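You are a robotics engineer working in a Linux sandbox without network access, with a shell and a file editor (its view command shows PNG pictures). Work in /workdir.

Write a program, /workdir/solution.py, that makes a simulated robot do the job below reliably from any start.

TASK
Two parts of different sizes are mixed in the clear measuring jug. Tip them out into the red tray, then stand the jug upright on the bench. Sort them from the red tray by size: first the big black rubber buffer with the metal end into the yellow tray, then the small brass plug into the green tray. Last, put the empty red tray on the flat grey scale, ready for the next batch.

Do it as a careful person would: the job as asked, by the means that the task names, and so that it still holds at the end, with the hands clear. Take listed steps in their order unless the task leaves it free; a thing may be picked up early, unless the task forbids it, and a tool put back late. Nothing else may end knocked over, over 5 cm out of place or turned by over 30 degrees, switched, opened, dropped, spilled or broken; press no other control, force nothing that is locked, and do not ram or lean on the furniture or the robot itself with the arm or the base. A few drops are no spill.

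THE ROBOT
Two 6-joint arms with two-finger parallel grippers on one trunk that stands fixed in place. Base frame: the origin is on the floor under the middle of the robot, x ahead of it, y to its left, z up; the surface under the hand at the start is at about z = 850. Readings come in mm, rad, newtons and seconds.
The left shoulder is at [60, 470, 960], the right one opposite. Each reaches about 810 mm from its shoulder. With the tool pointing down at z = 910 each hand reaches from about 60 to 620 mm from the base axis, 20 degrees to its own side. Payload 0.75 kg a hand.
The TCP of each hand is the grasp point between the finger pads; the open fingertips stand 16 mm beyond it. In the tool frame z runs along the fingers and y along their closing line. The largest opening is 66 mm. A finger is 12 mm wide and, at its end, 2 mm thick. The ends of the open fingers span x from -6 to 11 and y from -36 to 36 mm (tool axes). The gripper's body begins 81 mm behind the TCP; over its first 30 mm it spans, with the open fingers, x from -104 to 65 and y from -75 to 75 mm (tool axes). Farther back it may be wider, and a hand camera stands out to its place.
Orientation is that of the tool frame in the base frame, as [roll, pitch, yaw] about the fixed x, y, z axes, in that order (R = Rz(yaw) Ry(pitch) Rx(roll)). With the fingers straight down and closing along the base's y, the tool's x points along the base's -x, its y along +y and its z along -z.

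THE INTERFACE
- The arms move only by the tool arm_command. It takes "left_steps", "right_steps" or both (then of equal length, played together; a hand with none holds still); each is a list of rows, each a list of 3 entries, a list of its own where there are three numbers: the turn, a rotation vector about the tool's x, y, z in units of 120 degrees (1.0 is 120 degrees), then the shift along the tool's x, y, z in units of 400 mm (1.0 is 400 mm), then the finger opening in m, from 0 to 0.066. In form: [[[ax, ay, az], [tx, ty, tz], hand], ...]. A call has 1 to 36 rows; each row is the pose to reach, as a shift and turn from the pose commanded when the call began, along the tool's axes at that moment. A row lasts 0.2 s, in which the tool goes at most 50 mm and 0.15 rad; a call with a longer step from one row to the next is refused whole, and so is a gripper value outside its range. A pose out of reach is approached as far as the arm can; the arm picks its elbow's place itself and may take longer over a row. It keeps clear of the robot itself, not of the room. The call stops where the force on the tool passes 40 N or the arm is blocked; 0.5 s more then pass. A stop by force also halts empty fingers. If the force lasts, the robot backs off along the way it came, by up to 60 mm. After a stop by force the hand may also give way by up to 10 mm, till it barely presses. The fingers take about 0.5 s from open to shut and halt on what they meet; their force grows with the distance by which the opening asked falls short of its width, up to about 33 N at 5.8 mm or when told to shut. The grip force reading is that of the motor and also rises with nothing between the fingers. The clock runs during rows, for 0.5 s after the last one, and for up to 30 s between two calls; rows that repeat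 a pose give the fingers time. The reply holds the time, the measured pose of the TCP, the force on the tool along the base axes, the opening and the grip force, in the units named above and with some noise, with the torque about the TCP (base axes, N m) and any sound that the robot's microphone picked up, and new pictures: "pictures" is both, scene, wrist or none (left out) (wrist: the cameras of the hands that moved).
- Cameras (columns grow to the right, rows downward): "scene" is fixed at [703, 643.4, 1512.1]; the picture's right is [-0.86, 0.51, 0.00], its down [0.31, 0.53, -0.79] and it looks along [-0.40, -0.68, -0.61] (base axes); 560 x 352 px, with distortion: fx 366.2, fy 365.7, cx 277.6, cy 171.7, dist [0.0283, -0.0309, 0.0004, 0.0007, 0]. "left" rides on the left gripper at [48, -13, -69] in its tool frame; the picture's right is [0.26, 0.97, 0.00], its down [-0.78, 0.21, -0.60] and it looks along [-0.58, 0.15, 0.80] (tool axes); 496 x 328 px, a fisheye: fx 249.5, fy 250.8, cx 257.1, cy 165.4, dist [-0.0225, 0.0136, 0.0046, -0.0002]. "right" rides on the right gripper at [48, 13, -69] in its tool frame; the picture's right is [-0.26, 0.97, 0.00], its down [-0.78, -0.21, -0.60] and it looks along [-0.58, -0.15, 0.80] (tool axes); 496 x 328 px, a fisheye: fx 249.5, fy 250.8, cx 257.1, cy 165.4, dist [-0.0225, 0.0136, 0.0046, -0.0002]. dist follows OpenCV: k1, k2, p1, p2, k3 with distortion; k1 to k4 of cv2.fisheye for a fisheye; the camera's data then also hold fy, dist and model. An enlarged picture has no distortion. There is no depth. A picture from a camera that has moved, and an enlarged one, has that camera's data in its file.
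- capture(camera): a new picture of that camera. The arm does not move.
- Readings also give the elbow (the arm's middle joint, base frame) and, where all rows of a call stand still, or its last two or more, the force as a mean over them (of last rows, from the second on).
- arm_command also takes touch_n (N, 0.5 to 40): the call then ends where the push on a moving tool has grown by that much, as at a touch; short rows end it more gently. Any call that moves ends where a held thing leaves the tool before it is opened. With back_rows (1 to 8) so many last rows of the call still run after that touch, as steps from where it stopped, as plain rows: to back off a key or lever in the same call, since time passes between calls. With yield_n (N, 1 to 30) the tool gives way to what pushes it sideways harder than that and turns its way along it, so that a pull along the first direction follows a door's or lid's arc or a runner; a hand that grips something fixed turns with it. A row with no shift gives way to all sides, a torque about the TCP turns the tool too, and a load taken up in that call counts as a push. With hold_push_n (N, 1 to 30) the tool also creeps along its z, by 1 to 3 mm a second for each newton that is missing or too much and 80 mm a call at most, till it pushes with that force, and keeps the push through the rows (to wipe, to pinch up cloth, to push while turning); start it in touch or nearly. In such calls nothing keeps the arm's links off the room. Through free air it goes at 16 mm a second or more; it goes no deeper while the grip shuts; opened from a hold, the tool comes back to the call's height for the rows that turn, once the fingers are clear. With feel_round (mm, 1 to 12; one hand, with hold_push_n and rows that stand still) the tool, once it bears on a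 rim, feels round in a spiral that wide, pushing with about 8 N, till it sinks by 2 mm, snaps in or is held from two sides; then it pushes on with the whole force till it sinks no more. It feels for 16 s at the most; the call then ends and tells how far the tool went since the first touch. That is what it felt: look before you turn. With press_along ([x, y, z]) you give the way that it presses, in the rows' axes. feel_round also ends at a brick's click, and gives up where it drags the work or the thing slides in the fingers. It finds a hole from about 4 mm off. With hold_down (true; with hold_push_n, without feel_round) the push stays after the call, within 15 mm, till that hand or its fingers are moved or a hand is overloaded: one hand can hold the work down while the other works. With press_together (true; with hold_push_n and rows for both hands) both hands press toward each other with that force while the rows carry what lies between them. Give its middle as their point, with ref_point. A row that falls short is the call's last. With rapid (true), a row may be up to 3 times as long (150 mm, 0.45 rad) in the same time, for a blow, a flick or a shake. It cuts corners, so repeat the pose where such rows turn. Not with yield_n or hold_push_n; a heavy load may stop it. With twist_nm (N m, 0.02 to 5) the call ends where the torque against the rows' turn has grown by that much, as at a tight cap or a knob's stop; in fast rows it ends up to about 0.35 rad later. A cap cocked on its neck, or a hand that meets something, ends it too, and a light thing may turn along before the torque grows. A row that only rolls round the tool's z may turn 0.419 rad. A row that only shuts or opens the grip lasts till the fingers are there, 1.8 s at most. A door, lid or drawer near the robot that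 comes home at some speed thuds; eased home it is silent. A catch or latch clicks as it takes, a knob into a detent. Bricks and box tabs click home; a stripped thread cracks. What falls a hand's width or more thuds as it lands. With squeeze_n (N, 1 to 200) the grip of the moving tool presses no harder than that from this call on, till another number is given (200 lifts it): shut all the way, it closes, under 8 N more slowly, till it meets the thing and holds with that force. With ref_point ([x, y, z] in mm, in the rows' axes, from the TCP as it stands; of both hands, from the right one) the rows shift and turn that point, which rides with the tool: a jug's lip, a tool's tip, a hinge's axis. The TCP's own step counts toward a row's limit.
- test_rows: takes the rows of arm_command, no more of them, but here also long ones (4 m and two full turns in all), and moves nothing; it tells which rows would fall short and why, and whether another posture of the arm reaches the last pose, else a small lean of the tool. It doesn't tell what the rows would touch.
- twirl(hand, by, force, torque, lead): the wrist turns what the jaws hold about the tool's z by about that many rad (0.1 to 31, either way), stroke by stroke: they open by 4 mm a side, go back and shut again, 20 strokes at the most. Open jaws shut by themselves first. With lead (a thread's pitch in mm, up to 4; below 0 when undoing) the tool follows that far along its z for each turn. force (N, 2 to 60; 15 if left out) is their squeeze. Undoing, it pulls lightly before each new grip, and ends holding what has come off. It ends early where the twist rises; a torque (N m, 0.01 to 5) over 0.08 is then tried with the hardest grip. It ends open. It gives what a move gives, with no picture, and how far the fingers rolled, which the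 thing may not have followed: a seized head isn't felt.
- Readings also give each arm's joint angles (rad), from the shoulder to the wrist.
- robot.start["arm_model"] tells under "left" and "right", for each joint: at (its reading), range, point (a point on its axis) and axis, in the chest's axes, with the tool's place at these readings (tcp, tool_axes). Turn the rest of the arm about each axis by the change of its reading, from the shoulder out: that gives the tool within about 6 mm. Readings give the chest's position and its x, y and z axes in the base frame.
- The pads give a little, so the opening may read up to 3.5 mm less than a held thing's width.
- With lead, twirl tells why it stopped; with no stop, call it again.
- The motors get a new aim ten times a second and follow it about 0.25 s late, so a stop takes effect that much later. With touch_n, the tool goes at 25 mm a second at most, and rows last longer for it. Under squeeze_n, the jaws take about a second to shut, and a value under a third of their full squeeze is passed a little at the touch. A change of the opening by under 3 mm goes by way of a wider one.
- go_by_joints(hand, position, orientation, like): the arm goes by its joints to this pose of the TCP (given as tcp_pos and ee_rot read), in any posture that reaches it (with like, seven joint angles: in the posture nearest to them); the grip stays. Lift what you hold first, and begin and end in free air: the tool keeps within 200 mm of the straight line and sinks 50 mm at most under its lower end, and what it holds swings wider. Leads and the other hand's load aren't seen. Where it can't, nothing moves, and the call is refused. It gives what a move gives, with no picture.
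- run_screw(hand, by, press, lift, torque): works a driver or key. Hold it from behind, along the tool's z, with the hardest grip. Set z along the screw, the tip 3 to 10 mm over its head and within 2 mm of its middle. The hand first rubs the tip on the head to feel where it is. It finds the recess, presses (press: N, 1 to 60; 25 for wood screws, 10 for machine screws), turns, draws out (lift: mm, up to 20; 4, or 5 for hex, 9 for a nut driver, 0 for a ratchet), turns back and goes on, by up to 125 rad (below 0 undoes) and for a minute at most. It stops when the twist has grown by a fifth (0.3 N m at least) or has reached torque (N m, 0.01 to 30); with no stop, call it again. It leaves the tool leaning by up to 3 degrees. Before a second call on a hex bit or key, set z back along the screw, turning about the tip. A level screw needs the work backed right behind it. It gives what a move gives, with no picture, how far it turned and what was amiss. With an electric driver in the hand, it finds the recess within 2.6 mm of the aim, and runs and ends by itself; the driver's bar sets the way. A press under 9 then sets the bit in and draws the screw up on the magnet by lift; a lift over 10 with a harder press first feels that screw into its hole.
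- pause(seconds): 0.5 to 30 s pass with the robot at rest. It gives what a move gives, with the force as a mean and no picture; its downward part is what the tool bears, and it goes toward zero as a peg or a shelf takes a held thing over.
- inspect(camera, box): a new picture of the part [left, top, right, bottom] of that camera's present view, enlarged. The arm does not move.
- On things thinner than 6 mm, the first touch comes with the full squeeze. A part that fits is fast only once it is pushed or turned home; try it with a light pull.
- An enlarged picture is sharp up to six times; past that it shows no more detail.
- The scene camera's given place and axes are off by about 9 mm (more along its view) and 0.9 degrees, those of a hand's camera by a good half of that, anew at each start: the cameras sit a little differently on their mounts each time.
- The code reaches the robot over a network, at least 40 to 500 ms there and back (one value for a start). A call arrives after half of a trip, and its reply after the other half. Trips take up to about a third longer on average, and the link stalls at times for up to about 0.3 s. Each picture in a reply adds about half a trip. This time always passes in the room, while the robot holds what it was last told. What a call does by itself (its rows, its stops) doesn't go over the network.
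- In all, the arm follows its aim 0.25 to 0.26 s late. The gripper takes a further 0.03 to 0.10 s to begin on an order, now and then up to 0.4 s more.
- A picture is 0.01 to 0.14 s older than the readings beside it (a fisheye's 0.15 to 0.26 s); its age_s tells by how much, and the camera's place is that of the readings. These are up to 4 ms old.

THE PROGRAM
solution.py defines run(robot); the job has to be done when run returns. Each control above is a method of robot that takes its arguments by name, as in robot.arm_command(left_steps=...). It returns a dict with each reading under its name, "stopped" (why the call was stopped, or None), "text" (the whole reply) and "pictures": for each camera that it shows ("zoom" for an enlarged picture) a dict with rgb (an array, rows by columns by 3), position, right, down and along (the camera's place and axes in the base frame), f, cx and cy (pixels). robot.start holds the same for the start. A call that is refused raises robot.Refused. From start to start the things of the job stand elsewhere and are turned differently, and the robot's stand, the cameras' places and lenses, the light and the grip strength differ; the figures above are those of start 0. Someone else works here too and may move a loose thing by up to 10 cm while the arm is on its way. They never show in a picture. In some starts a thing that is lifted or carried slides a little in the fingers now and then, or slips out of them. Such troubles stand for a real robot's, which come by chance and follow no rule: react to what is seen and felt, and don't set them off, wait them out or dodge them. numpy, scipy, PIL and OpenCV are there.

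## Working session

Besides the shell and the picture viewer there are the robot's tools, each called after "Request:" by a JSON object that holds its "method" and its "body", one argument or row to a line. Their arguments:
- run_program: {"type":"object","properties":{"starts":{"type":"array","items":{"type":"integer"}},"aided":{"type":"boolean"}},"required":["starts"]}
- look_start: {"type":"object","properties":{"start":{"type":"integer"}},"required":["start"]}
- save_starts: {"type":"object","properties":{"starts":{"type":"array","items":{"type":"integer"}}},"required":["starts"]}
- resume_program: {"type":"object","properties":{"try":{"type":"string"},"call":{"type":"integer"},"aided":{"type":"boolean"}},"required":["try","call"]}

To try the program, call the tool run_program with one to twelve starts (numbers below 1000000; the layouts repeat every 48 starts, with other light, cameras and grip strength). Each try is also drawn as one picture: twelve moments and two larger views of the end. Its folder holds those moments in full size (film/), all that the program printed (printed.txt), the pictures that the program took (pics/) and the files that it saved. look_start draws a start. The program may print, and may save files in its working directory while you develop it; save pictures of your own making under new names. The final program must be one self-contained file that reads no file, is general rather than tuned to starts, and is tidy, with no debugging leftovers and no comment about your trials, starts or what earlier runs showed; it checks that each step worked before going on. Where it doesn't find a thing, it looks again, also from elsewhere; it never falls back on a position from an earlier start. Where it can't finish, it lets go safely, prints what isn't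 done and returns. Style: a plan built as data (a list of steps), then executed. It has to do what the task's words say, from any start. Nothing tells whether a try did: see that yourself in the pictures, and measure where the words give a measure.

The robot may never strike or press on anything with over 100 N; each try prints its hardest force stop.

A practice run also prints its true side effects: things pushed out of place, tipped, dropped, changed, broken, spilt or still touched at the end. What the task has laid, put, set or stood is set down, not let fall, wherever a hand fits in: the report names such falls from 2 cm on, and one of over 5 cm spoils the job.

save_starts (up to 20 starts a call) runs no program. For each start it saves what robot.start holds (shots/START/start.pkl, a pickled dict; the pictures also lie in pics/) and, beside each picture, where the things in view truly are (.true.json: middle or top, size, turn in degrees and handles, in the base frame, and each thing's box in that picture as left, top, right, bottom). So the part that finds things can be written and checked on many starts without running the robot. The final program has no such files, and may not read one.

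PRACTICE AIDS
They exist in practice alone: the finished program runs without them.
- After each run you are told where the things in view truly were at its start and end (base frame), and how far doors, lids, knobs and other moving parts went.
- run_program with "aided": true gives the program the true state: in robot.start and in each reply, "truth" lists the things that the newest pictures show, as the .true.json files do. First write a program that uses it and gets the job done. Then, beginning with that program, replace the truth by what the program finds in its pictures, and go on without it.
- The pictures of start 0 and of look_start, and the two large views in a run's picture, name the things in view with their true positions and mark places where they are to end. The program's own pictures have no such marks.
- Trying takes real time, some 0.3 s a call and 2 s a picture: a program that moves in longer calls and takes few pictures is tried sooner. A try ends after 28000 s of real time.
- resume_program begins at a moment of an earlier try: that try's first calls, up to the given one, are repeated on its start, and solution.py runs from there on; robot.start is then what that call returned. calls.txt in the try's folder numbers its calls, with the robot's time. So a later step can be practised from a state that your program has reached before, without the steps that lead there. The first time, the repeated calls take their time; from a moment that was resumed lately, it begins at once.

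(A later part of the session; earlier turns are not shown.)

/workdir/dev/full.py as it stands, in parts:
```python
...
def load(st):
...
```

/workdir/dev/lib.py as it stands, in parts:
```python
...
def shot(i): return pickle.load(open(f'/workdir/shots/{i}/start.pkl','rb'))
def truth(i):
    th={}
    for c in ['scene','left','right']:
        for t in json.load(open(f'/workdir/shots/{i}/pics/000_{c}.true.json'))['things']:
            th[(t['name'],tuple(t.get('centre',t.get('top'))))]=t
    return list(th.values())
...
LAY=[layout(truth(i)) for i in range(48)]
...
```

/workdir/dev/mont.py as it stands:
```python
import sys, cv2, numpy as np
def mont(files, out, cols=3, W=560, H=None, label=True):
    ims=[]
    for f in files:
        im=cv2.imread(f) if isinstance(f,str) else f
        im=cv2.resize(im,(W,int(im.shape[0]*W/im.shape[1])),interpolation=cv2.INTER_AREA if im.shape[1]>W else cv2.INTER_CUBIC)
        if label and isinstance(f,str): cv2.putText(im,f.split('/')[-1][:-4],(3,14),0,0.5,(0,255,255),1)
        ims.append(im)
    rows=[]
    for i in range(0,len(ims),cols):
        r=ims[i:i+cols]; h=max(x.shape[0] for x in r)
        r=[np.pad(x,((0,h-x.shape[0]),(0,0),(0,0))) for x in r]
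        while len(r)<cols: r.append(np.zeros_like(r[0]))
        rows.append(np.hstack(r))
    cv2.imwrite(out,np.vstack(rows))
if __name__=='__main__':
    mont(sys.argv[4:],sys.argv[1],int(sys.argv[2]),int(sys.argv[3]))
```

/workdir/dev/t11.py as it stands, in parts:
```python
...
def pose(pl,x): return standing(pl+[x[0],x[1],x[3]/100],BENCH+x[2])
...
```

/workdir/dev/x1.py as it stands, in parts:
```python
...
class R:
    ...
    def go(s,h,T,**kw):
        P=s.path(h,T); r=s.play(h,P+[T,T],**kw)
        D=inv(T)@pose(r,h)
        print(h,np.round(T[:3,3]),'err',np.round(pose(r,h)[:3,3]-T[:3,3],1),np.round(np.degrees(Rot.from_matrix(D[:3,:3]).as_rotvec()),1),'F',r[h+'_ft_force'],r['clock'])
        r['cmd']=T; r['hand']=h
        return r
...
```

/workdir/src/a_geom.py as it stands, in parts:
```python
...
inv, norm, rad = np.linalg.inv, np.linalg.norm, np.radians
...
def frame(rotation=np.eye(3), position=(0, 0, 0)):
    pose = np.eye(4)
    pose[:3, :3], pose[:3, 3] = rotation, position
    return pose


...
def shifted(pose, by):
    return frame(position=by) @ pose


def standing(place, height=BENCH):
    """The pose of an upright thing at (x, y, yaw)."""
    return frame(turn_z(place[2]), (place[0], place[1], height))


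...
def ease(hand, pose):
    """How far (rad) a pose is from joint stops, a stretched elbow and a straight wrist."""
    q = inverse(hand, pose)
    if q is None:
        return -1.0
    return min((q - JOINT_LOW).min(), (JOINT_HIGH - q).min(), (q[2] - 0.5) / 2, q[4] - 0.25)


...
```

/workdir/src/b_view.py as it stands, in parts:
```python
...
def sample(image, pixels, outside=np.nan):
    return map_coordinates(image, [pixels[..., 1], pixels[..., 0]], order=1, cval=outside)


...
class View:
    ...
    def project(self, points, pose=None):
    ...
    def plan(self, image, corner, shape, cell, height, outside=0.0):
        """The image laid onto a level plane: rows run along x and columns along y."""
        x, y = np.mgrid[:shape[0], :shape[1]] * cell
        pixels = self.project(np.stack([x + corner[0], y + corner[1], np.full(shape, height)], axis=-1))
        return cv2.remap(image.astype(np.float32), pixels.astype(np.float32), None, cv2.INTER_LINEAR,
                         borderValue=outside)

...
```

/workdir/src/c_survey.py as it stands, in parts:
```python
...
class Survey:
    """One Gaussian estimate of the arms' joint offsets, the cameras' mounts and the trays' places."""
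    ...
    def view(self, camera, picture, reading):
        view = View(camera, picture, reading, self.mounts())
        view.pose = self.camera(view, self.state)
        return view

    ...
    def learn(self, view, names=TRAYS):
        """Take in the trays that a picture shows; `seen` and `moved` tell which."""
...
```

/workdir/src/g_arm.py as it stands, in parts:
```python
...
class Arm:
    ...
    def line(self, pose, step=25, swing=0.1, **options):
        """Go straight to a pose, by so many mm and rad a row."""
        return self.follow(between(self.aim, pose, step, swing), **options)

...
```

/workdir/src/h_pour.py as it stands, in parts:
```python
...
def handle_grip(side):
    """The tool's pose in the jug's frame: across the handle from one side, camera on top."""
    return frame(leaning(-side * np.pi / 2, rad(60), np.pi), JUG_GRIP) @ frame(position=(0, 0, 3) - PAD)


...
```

View /workdir/dev/m.png

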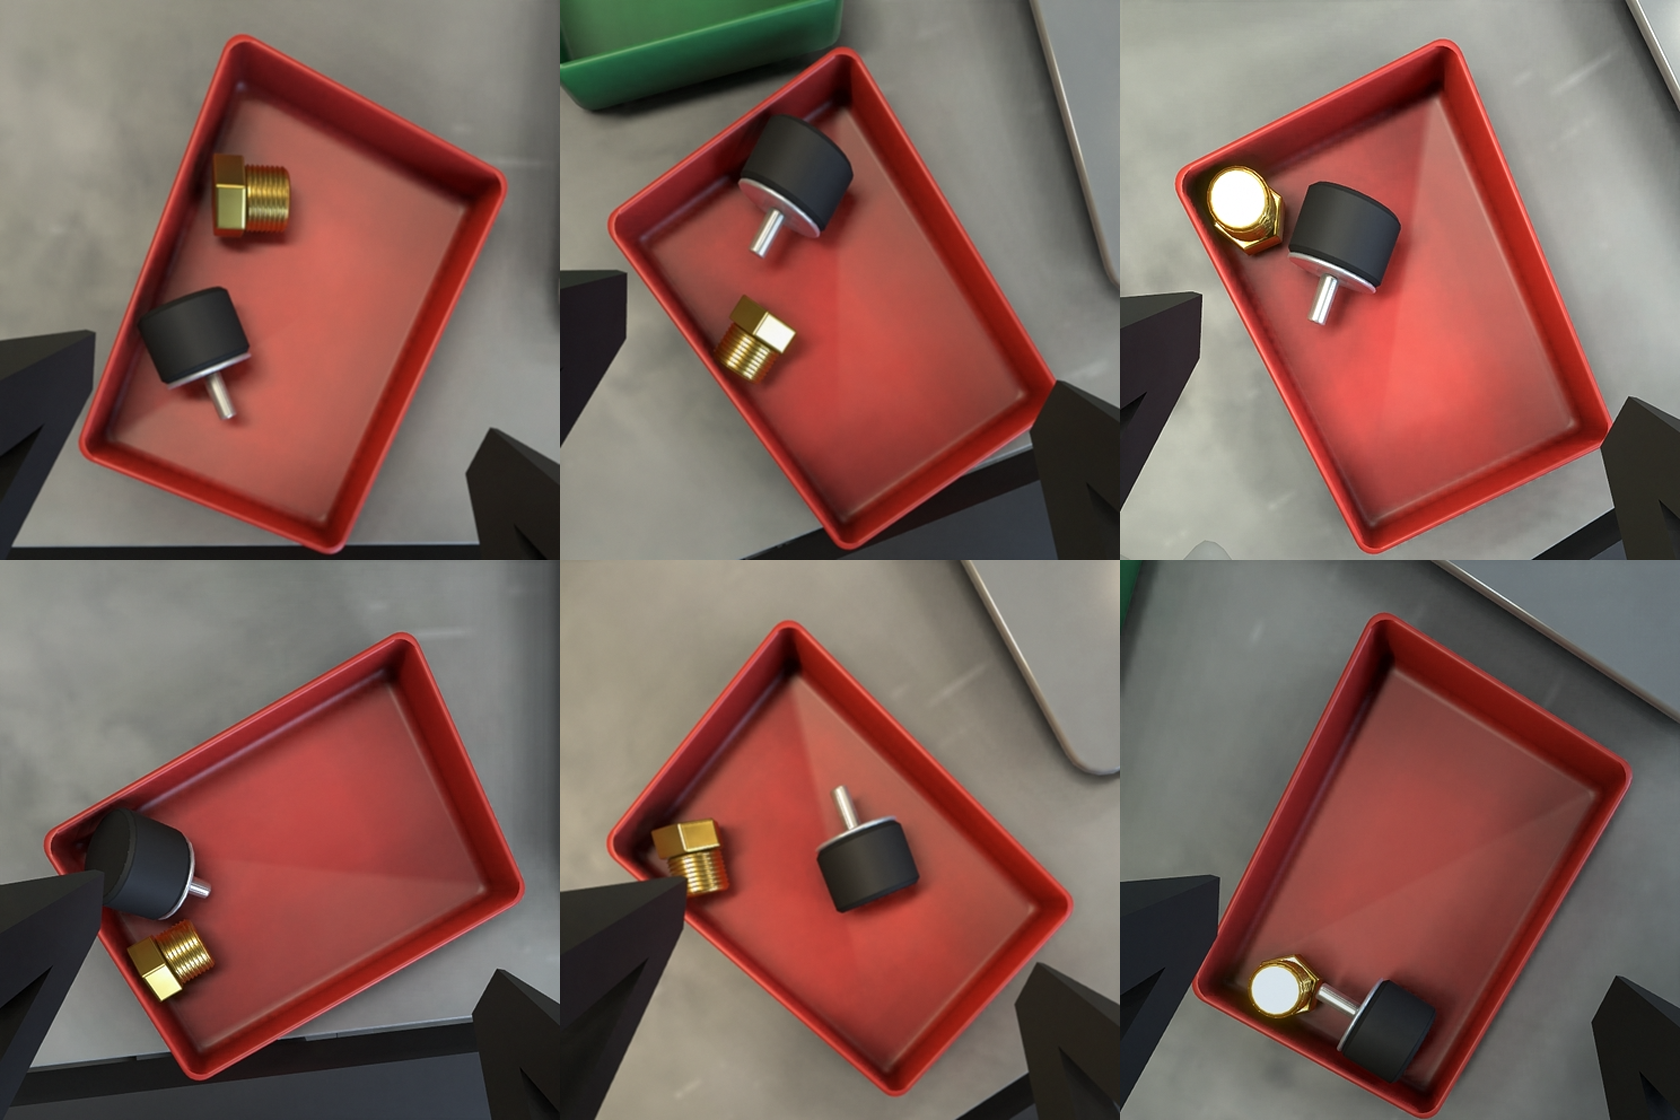

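```bash
cd /workdir/dev && cat > t14.py <<'E'
from lib import *
ims=[]
for i in range(0,48,4):
    s=shot(i); S=Survey(s)
    v=S.learn(S.view('scene',s['pictures']['scene'],s))
    c=np.array([0,-700.]); im=v.plan(v.rgb,c,(450,750),2.0,850).astype(np.uint8)[...,::-1].copy()
    for x in range(0,900,100): cv2.line(im,(0,x//2),(750,x//2),(0,255,255) if x==0 else (90,160,160),1)
    for y in range(-700,800,100): cv2.line(im,((y+700)//2,0),((y+700)//2,450),(0,255,255) if y==0 else (90,160,160),1)
    l=LAY[i]; cv2.circle(im,(int((l['jug'][1]+700)/2),int(l['jug'][0]/2)),25,(255,0,255),1)
    ims.append(im)
mont(ims,'m.png',3,620)
for i in range(0,48,4):
    l=LAY[i]; print(i,l['jug'][:2],*[(n,(l[n][:2]-l['jug'][:2]).round(0).tolist(),round(np.degrees(l[n][2]))) for n in ('red','green','yellow')])
print(sorted({t['name'] for i in range(48) for t in truth(i)}))
E
python t14.py
```

```text
0 [374.  299.5] ('red', [-77.0, -260.0], 157) ('green', [218.0, -260.0], -93) ('yellow', [225.0, -46.0], -175)
4 [320.  188.5] ('red', [-34.0, -252.0], 14) ('green', [171.0, -236.0], -5) ('yellow', [208.0, -40.0], 78)
8 [431.  299.5] ('red', [-73.0, -280.0], 180) ('green', [204.0, -244.0], 88) ('yellow', [184.0, -48.0], -172)
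12 [266.  249.5] ('red', [11.0, -238.0], 175) ('green', [299.0, -266.0], 154) ('yellow', [154.0, -62.0], 89)
16 [256.  249.5] ('red', [20.0, -250.0], -90) ('green', [192.0, -210.0], 12) ('yellow', [187.0, -52.0], 0)
20 [288.  249.5] ('red', [54.0, -242.0], 98) ('green', [254.0, -272.0], -74) ('yellow', [210.0, -60.0], -90)
24 [300.  249.5] ('red', [-3.0, -272.0], 3) ('green', [189.0, -258.0], 5) ('yellow', [184.0, -56.0], 103)
28 [279.  249.5] ('red', [34.0, -258.0], 169) ('green', [321.0, -214.0], -2) ('yellow', [207.0, -38.0], -77)
32 [351.  199.5] ('red', [-38.0, -218.0], 33) ('green', [210.0, -230.0], 172) ('yellow', [180.0, -38.0], 126)
36 [320.  138.5] ('red', [-29.0, -250.0], 155) ('green', [255.0, -250.0], 1) ('yellow', [193.0, -90.0], 13)
40 [320.  295.5] ('red', [-39.0, -262.0], 3) ('green', [179.0, -250.0], 9) ('yellow', [167.0, -70.0], 9)
44 [320.  202.5] ('red', [20.0, -256.0], 11) ('green', [233.0, -236.0], -10) ('yellow', [188.0, -54.0], 84)
['brass plug', 'emergency stop button', 'flat scale', 'flat scale pan', 'flat scale tare button', 'main switch', 'measuring jug', 'microfibre cloth', 'mode switch', 'packing top', 'parts tray', 'reset button', 'roller direction switch', 'rubber buffer', 'speed dial', 'sponge', 'spray bottle', 'spray bottle trigger', 'start button', 'stop button']
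```

View /workdir/dev/m.png

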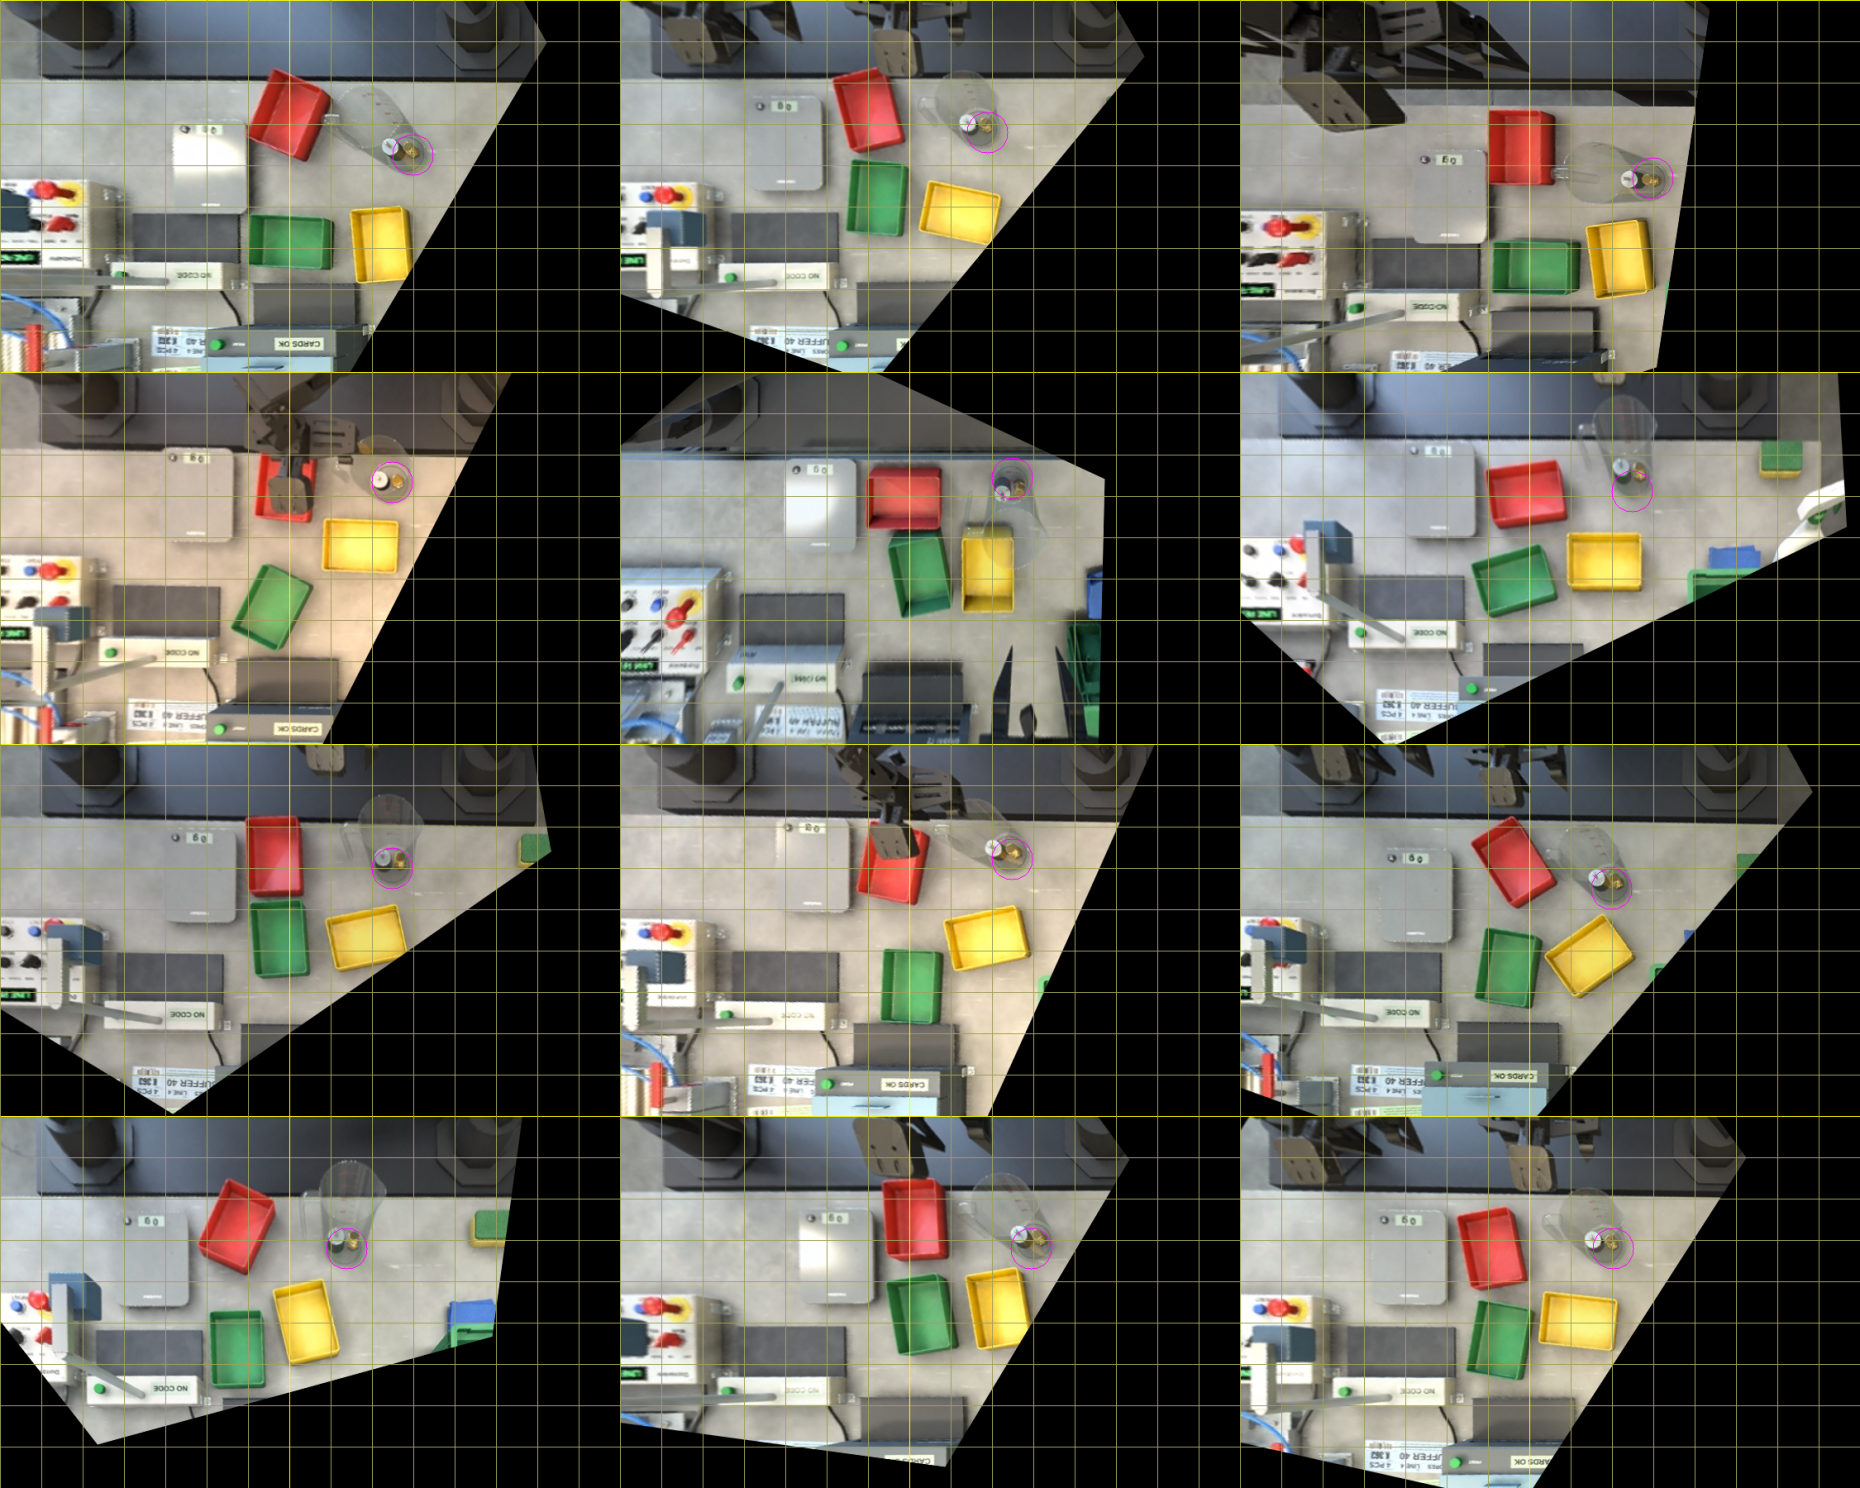

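```bash
cd /workdir/dev && cat > t15.py <<'E'
from lib import *
R={}
for i in range(48):
    l=LAY[i]
    for t in truth(i):
        if t['name'] in('sponge','spray bottle','microfibre cloth'): R.setdefault(t['name'],[]).append(np.r_[np.array(t['centre'][:2])-l['jug'][:2],t['size'],t['foot_top_z'][1]])
        if t['name']=='packing top': R.setdefault('edge',[]).append(np.r_[t['top'][0]-390,l['jug'][0]-(t['top'][0]-390),l['red'][0]-(t['top'][0]-390),t['top'][1],t['yaw']])
        if t['name']=='emergency stop button': R.setdefault('estop',[]).append(np.r_[np.array(t['centre'][:2])-l['pan'][:2],t['centre'][:2]])
for n,r in R.items(): print(n,len(r),np.min(r,0),np.max(r,0))
for dy in (0,70,100,130,160):
    E=[]
    for i in range(48):
        e=[]
        for dyaw in rad([-30,-15,0,15,30,45]):
            G=standing(LAY[i]['jug']+[0,dy,dyaw])@handle_grip(1)
            e.append(min(ease('left',G),ease('left',G@frame(position=(0,0,-70))),ease('left',shifted(G,[0,0,70]))))
        E.append(e)
    E=np.array(E); print(dy,E.min(0),E.max(1).min())
print([ (i,shot(i)['left_tcp_pos'],shot(i)['right_tcp_pos']) for i in range(0,48,7)])
E
python t15.py
```

```text
Traceback (most recent call last):
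  File "/workdir/dev/t15.py", line 6, in <module>
    if t['name'] in('sponge','spray bottle','microfibre cloth'): R.setdefault(t['name'],[]).append(np.r_[np.array(t['centre'][:2])-l['jug'][:2],t['size'],t['foot_top_z'][1]])
                                                                                                                                                ~^^^^^^^^
KeyError: 'size'
```

```bash
cd /workdir/dev && sed -i "s/t\['size'\],t\['foot_top_z'\]\[1\]/t.get('size',[0,0,0]),t.get('foot_top_z',[0,0])[1]/" t15.py && python t15.py
```

```text
edge 48 [210.  43.  55.  -5. -90.] [260. 185. 182. 145. -90.]
estop 19 [  39. -322.  490. -475.] [ 179. -275.  540. -425.]
microfibre cloth 4 [164.  198.5   0.    0.    0.    0. ] [228.  244.5   0.    0.    0.    0. ]
sponge 6 [-30.  350.5   0.    0.    0.    0. ] [-30.  350.5   0.    0.    0.    0. ]
spray bottle 2 [ 190.   334.5  111.    58.   270.  1120. ] [ 222.   380.5  111.    58.   270.  1120. ]
0 [-0.07  0.25  0.49  0.42  0.26 -0.07] 0.5628251176382668
70 [-1.    0.08  0.38  0.59  0.47  0.32] 0.6512457809485329
100 [-1.   -0.01  0.31  0.54  0.54  0.41] 0.6754717183870723
130 [-1.   -0.11  0.23  0.46  0.6   0.48] 0.6863378155663533
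160 [-1.   -1.    0.14  0.38  0.53  0.55] 0.6469096504950484
[(0, [282.3, 213.6, 1131.4], [300.6, -470.0, 1158.1]), (7, [323.0, 265.5, 1132.3], [300.4, -470.1, 1158.2]), (14, [302.7, 185.5, 1152.3], [300.6, -470.1, 1158.2]), (21, [276.3, 222.1, 1132.6], [300.6, -469.9, 1158.2]), (28, [316.4, 274.6, 1132.5], [300.4, -470.0, 1158.4]), (35, [294.0, 198.4, 1131.8], [284.4, -58.9, 1130.4]), (42, [275.0, 92.9, 1131.2], [259.0, -130.5, 1131.7])]
```

```bash
cd /workdir/dev && cat > t16.py <<'E'
from lib import *
# space carving of the blue reader head in the bench frame
V=[]
for i in range(48):
    s=shot(i); S=Survey(s); b=[t for t in truth(i) if t['name']=='packing top'][0]['top']
    v=S.learn(S.view('scene',s['pictures']['scene'],s)); d=np.mean([S.state[S.SLOTS[n]][:2]-LAY[i][n][:2] for n in S.known if n in S.TRAYS],0)
    V.append((v,np.r_[b[0]-600+d[0],b[1]+5+d[1],0],b))
    if i<12: print(i,b,LAY[i]['pan'][:2]-[b[0]-600,b[1]+5],v.pose[:3,3])
g=np.stack(np.mgrid[400:760:5,-450:-100:5,900:1300:5],-1).astype(float)
acc=np.zeros(g.shape[:3]); n=acc.copy()
for v,o,b in V:
    r,gr,bl=np.moveaxis(v.colour,2,0); m=((bl-r>18)&(bl>gr)).astype(np.float32)
    x=sample(m,v.project(g+o)); acc+=np.nan_to_num(x); n+=~np.isnan(x)
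f=acc/np.maximum(n,10); print(f.max())
for th in (0.9,0.8,0.7):
    p=g[f>th*f.max()]; print(th,len(p),p.min(0),p.max(0))
P=np.array([LAY[i]['pan'][:2]-[V[i][2][0]-600,V[i][2][1]+5] for i in range(48)]); print('pan',P.min(0),P.max(0))
P=np.array([LAY[i]['green'][:2]-[V[i][2][0]-600,V[i][2][1]+5] for i in range(48)]); print('green',P.min(0),P.max(0))
E
python t16.py
```

```text
0 [600.0, 145.0, 850.0] [ 432. -300.] [ 705.51  647.74 1519.26]
1 [650.0, 145.0, 850.0] [ 318. -300.] [ 435.    477.65 1727.06]
2 [600.0, 95.0, 850.0] [ 411. -300.] [ 652.69  518.46 1606.41]
3 [600.0, 95.0, 850.0] [ 378. -341.] [ 875.09   69.01 1626.77]
4 [600.0, 95.0, 850.0] [ 378. -361.] [ 630.24  358.17 1671.24]
5 [600.0, 45.0, 850.0] [ 452. -300.] [ 500.48  634.95 1468.63]
6 [600.0, -5.0, 850.0] [ 344. -300.] [ 331.78  459.1  1694.86]
7 [600.0, 95.0, 850.0] [ 311. -300.] [-150.07  209.05 1702.37]
8 [650.0, 145.0, 850.0] [ 439. -300.] [ 507.17  737.41 1493.08]
9 [600.0, 95.0, 850.0] [ 378. -363.] [ 420.25  439.01 1666.5 ]
10 [600.0, 45.0, 850.0] [ 378. -261.] [ 662.72  455.23 1632.13]
11 [600.0, 145.0, 850.0] [ 335. -300.] [ 781.47  460.94 1613.5 ]
1.0
0.9 1663 [ 555. -440. 1035.] [ 605. -315. 1135.]
0.8 2429 [ 555. -450. 1025.] [ 610. -290. 1140.]
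0.7 3269 [ 550. -450. 1020.] [ 610. -280. 1165.]
pan [ 311. -363.] [ 452. -253.]
green [ 448. -162.] [613. -54.]
```

```bash
cd /workdir/dev && cat > t17.py <<'E'
from lib import *
for k in (4,42):
    LOG,JL,K=pickle.load(open(f'/workdir/runs/008_start{k}/log.pkl','rb'))
    for i,(n,kw,r) in enumerate(LOG):
        if r.get('stopped'): print(k,i,repr(r['stopped'])); print(r['text'][:900])
LOG,JL,K=pickle.load(open(f'/workdir/runs/008_start0/log.pkl','rb'))
print(LOG[33][2].keys()); print(LOG[31][2]['text'][:1200])
for k in (0,4,6,19,31,42):
    LOG,JL,K=pickle.load(open(f'/workdir/runs/008_start{k}/log.pkl','rb'))
    print(k,[ (j['call'],j['err'].round(0).astype(int).tolist(),round(norm(LOG[j['call']][2][j['h']+'_ft_force']))) for j in JL])
E
python t17.py
```

```text
4 29 'stopped in row 4 (left hand): the force on the tool passed its limit at 40 N (the readings are from after the stop); the commanded pose is now the measured one'
clock: 50.0
left_tcp_pos: [226.9, -220.3, 1036.5]
left_ee_rot: [1.794, -0.332, 0.637]
left_ft_force: [0.0, 23.3, -4.3]
left_wrist_torque: [-0.03, -0.09, -0.29]
left_finger_gap: 7.7
left_grip_force: 31.8
left_joint angles: [1.499, 0.757, 0.0, 1.011, -1.484, 0.625, -0.295]
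left_elbow: [79.9, 220.9, 1135.1]
right_tcp_pos: [274.3, -455.5, 1138.3]
right_ee_rot: [3.082, 0.207, 3.088]
right_ft_force: [0.5, 1.0, 1.6]
right_wrist_torque: [-0.03, 0.09, -0.03]
right_finger_gap: 66.1
right_grip_force: 0.0
right_joint angles: [0.028, -0.576, 0.0, 1.845, 0.042, 1.663, 0.084]
right_elbow: [-51.3, -475.2, 1243.6]
left joints allow a turn about the tool's z of: [2.793, -3.316]
chest position: [-0.0, -0.0, 960.1]
chest axes: [[1.0, 0.0, 0.0], [0.0, 1.0, 0.0], [0.0, 0.0, 1.0]]
stops so far: 1, the hardest at 40 N
stopped in row 4 (left hand): the force on the tool passed its limit at 40 N (the readings are
42 29 'stopped in row 7 (left hand): the force on the tool passed its limit at 40 N (the readings are from after the stop); the commanded pose is now the measured one'
clock: 49.9
left_tcp_pos: [290.4, -235.3, 1029.6]
left_ee_rot: [1.372, -0.431, 0.623]
left_ft_force: [-4.2, 19.1, -2.9]
left_wrist_torque: [-0.08, -0.22, 0.12]
left_finger_gap: 7.8
left_grip_force: 31.0
left_joint angles: [1.335, 0.897, 0.0, 1.037, -2.611, 0.621, 0.628]
left_elbow: [124.8, 205.7, 1101.4]
right_tcp_pos: [265.8, -460.0, 1140.2]
right_ee_rot: [3.122, 0.182, -3.122]
right_ft_force: [1.0, 2.7, 0.5]
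right_wrist_torque: [-0.08, -0.08, -0.07]
right_finger_gap: 66.3
right_grip_force: 0.1
right_joint angles: [0.033, -0.583, 0.0, 1.836, 0.016, 1.705, 0.014]
right_elbow: [-53.9, -473.9, 1242.1]
left joints allow a turn about the tool's z of: [3.665, -2.443]
chest position: [0.0, 0.1, 960.2]
chest axes: [[1.0, 0.0, 0.0], [0.0, 1.0, 0.0], [0.0, 0.0, 1.0]]
stops so far: 1, the hardest at 40 N
stopped in row 7 (left hand): the force on the tool passed its limit at 40 N (the readings are
dict_keys(['stopped', 'text', 'taken', 'truth', 'pictures'])
clock: 66.8
left_tcp_pos: [309.1, 49.5, 1089.9]
left_ee_rot: [1.17, 0.501, 0.686]
left_ft_force: [2.0, -5.0, 1.6]
left_mean force: [1.28, -6.07, 2.93]
left_wrist_torque: [0.39, 0.29, -0.07]
left_finger_gap: 7.9
left_grip_force: 33.3
left_joint angles: [1.239, 0.195, 0.0, 2.204, -2.597, 1.279, 1.726]
left_elbow: [99.4, 357.6, 1242.0]
right_tcp_pos: [277.9, -454.3, 1139.4]
right_ee_rot: [3.136, 0.215, -3.123]
right_ft_force: [1.6, 1.1, 0.4]
right_mean force: [1.91, 0.35, 0.55]
right_wrist_torque: [0.07, -0.04, -0.03]
right_finger_gap: 65.9
right_grip_force: 0.0
right_joint angles: [0.08, -0.565, 0.0, 1.834, -0.009, 1.66, 0.059]
right_elbow: [-49.7, -480.4, 1244.1]
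left joints allow a turn about the tool's z of: [4.712, -1.222]
chest position: [-0.0, -0.1, 960.0]
chest axes: [[1.0, 0.0, 0.0], [0.0, 1.0, 0.0], [0.0, 0.0, 1.0]]
0 [(1, [0, -2, 1], 21), (3, [1, 0, -1], 9), (6, [0, 3, 0], 13), (7, [0, -2, -2], 6), (13, [1, -2, 3], 14), (16, [1, 6, 1], 7), (17, [3, 1, 2], 7), (20, [0, -1, -2], 7), (21, [-2, 0, -2], 12), (22, [-1, -1, -1], 14), (23, [0, -1, -2], 9), (24, [0, 3, -10], 14), (26, [-1, -3, 2], 19), (29, [-2, -1, -2], 21), (31, [-1, 0, 6], 6), (34, [-1, 3, -4], 9), (36, [2, 0, 7], 6), (37, [2, -1, 1], 7), (38, [1, 0, -1], 6), (39, [2, 0, -2], 16), (40, [-1, 3, -4], 8), (42, [-2, 1, -2], 9), (43, [-4, -1, 0], 19), (46, [2, -3, 2], 5), (49, [-2, 1, -2], 10), (52, [-1, -1, 3], 14)]
4 [(1, [1, -1, -2], 19), (3, [2, -1, 0], 17), (6, [-1, -1, 0], 14), (7, [0, -1, -1], 22), (13, [0, 0, 0], 19), (16, [-1, 1, 3], 7), (17, [-1, -1, 1], 8), (20, [1, 0, -2], 6), (21, [1, 3, -2], 12), (22, [-1, -1, 0], 13), (23, [1, -1, 0], 8), (24, [0, 1, -9], 13), (26, [0, 0, 0], 29), (29, [0, 0, 0], 24), (31, [-4, -6, -12], 8), (34, [0, 5, 2], 17), (36, [1, 0, 2], 6), (37, [1, 0, 3], 8), (38, [1, 0, 3], 3), (39, [0, -1, -5], 10), (40, [0, 0, 1], 7), (42, [0, 2, 2], 9), (43, [2, 0, 5], 25), (46, [1, -2, -1], 16), (49, [-3, 1, -3], 9), (52, [-4, 1, 2], 15)]
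6 [(1, [0, 0, -2], 23), (3, [-1, -2, 3], 14), (6, [2, -2, -1], 10), (7, [0, 0, -1], 16), (13, [-3, 0, 3], 8), (16, [3, 0, 0], 5), (17, [1, 0, 0], 7), (20, [1, 0, -1], 3), (21, [-1, 0, 0], 6), (22, [0, 0, -2], 10), (23, [1, -1, 0], 11), (24, [0, 1, -7], 13), (26, [-2, 0, -2], 25), (29, [1, -3, -5], 25), (31, [-1, 2, 12], 6), (34, [-2, -1, 2], 4), (36, [2, 3, -1], 5), (37, [2, -1, 5], 8), (38, [1, -1, 1], 5), (39, [0, -1, -2], 8), (40, [0, 0, 0], 8), (42, [-4, 0, 0], 8), (43, [3, 1, 4], 21), (46, [2, -2, 0], 15), (49, [-3, 1, -3], 6), (52, [0, 1, 2], 14)]
19 [(1, [0, -2, 0], 24), (3, [-2, 2, -2], 17), (6, [0, -6, 1], 14), (7, [1, 0, -3], 10), (13, [-1, 0, 3], 18), (16, [0, 2, 3], 6), (17, [0, 1, -1], 8), (20, [1, 2, -3], 7), (21, [0, 0, -1], 15), (22, [0, -1, 0], 15), (23, [2, 0, -1], 10), (24, [0, 0, -10], 15), (26, [-2, 3, 2], 22), (29, [0, -4, -8], 25), (31, [0, 1, 9], 7), (34, [-1, 0, -2], 10), (36, [0, 2, 7], 7), (37, [1, -2, 2], 8), (38, [0, -1, 0], 4), (39, [0, 0, -4], 9), (40, [-1, 0, 0], 10), (42, [-3, -1, 0], 10), (43, [1, 2, 7], 22), (46, [0, -1, -2], 6), (49, [1, 1, -5], 8), (52, [-1, 2, 3], 16)]
31 [(1, [2, -1, -2], 20), (3, [-1, 0, -1], 17), (6, [-1, 0, 3], 12), (7, [0, 1, 0], 20), (13, [-2, 0, 4], 8), (16, [-1, -1, 1], 7), (17, [0, 0, 0], 8), (20, [0, 2, -4], 14), (21, [1, 2, -2], 15), (22, [-1, -2, 1], 15), (23, [1, -4, 1], 7), (24, [1, 0, -12], 13), (26, [0, 2, 1], 29), (29, [1, -2, 1], 1), (31, [1, 1, 7], 18), (34, [-2, 1, 0], 5), (36, [1, 0, 0], 7), (37, [2, -1, 5], 9), (38, [2, 0, 0], 5), (39, [2, 1, -1], 14), (40, [0, 2, -2], 8), (42, [-3, -1, -1], 8), (43, [-1, 1, 3], 28), (46, [2, -2, -2], 19), (49, [2, 3, 4], 13), (52, [-2, -2, -3], 17)]
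42 [(1, [0, -1, -1], 23), (3, [2, 1, -2], 18), (6, [-3, -3, 0], 14), (7, [3, 1, 0], 18), (13, [-4, 0, 2], 6), (16, [-2, 1, 4], 5), (17, [1, -1, 1], 6), (20, [1, -1, 1], 6), (21, [0, 1, -1], 13), (22, [0, -2, 1], 14), (23, [1, -1, 1], 6), (24, [1, 4, -14], 12), (26, [-3, -3, 2], 26), (29, [0, 0, 0], 20), (31, [-3, -5, -10], 5), (34, [0, 4, -4], 4), (36, [1, 1, 4], 4), (37, [0, -1, 5], 7), (38, [0, 0, 1], 10), (39, [-1, 1, -2], 17), (40, [-1, 1, 0], 7), (42, [2, 0, -1], 7), (44, [-3, -2, 1], 29), (47, [1, -1, 1], 10), (50, [1, -2, -2], 21), (53, [-2, 0, -9], 15)]
```

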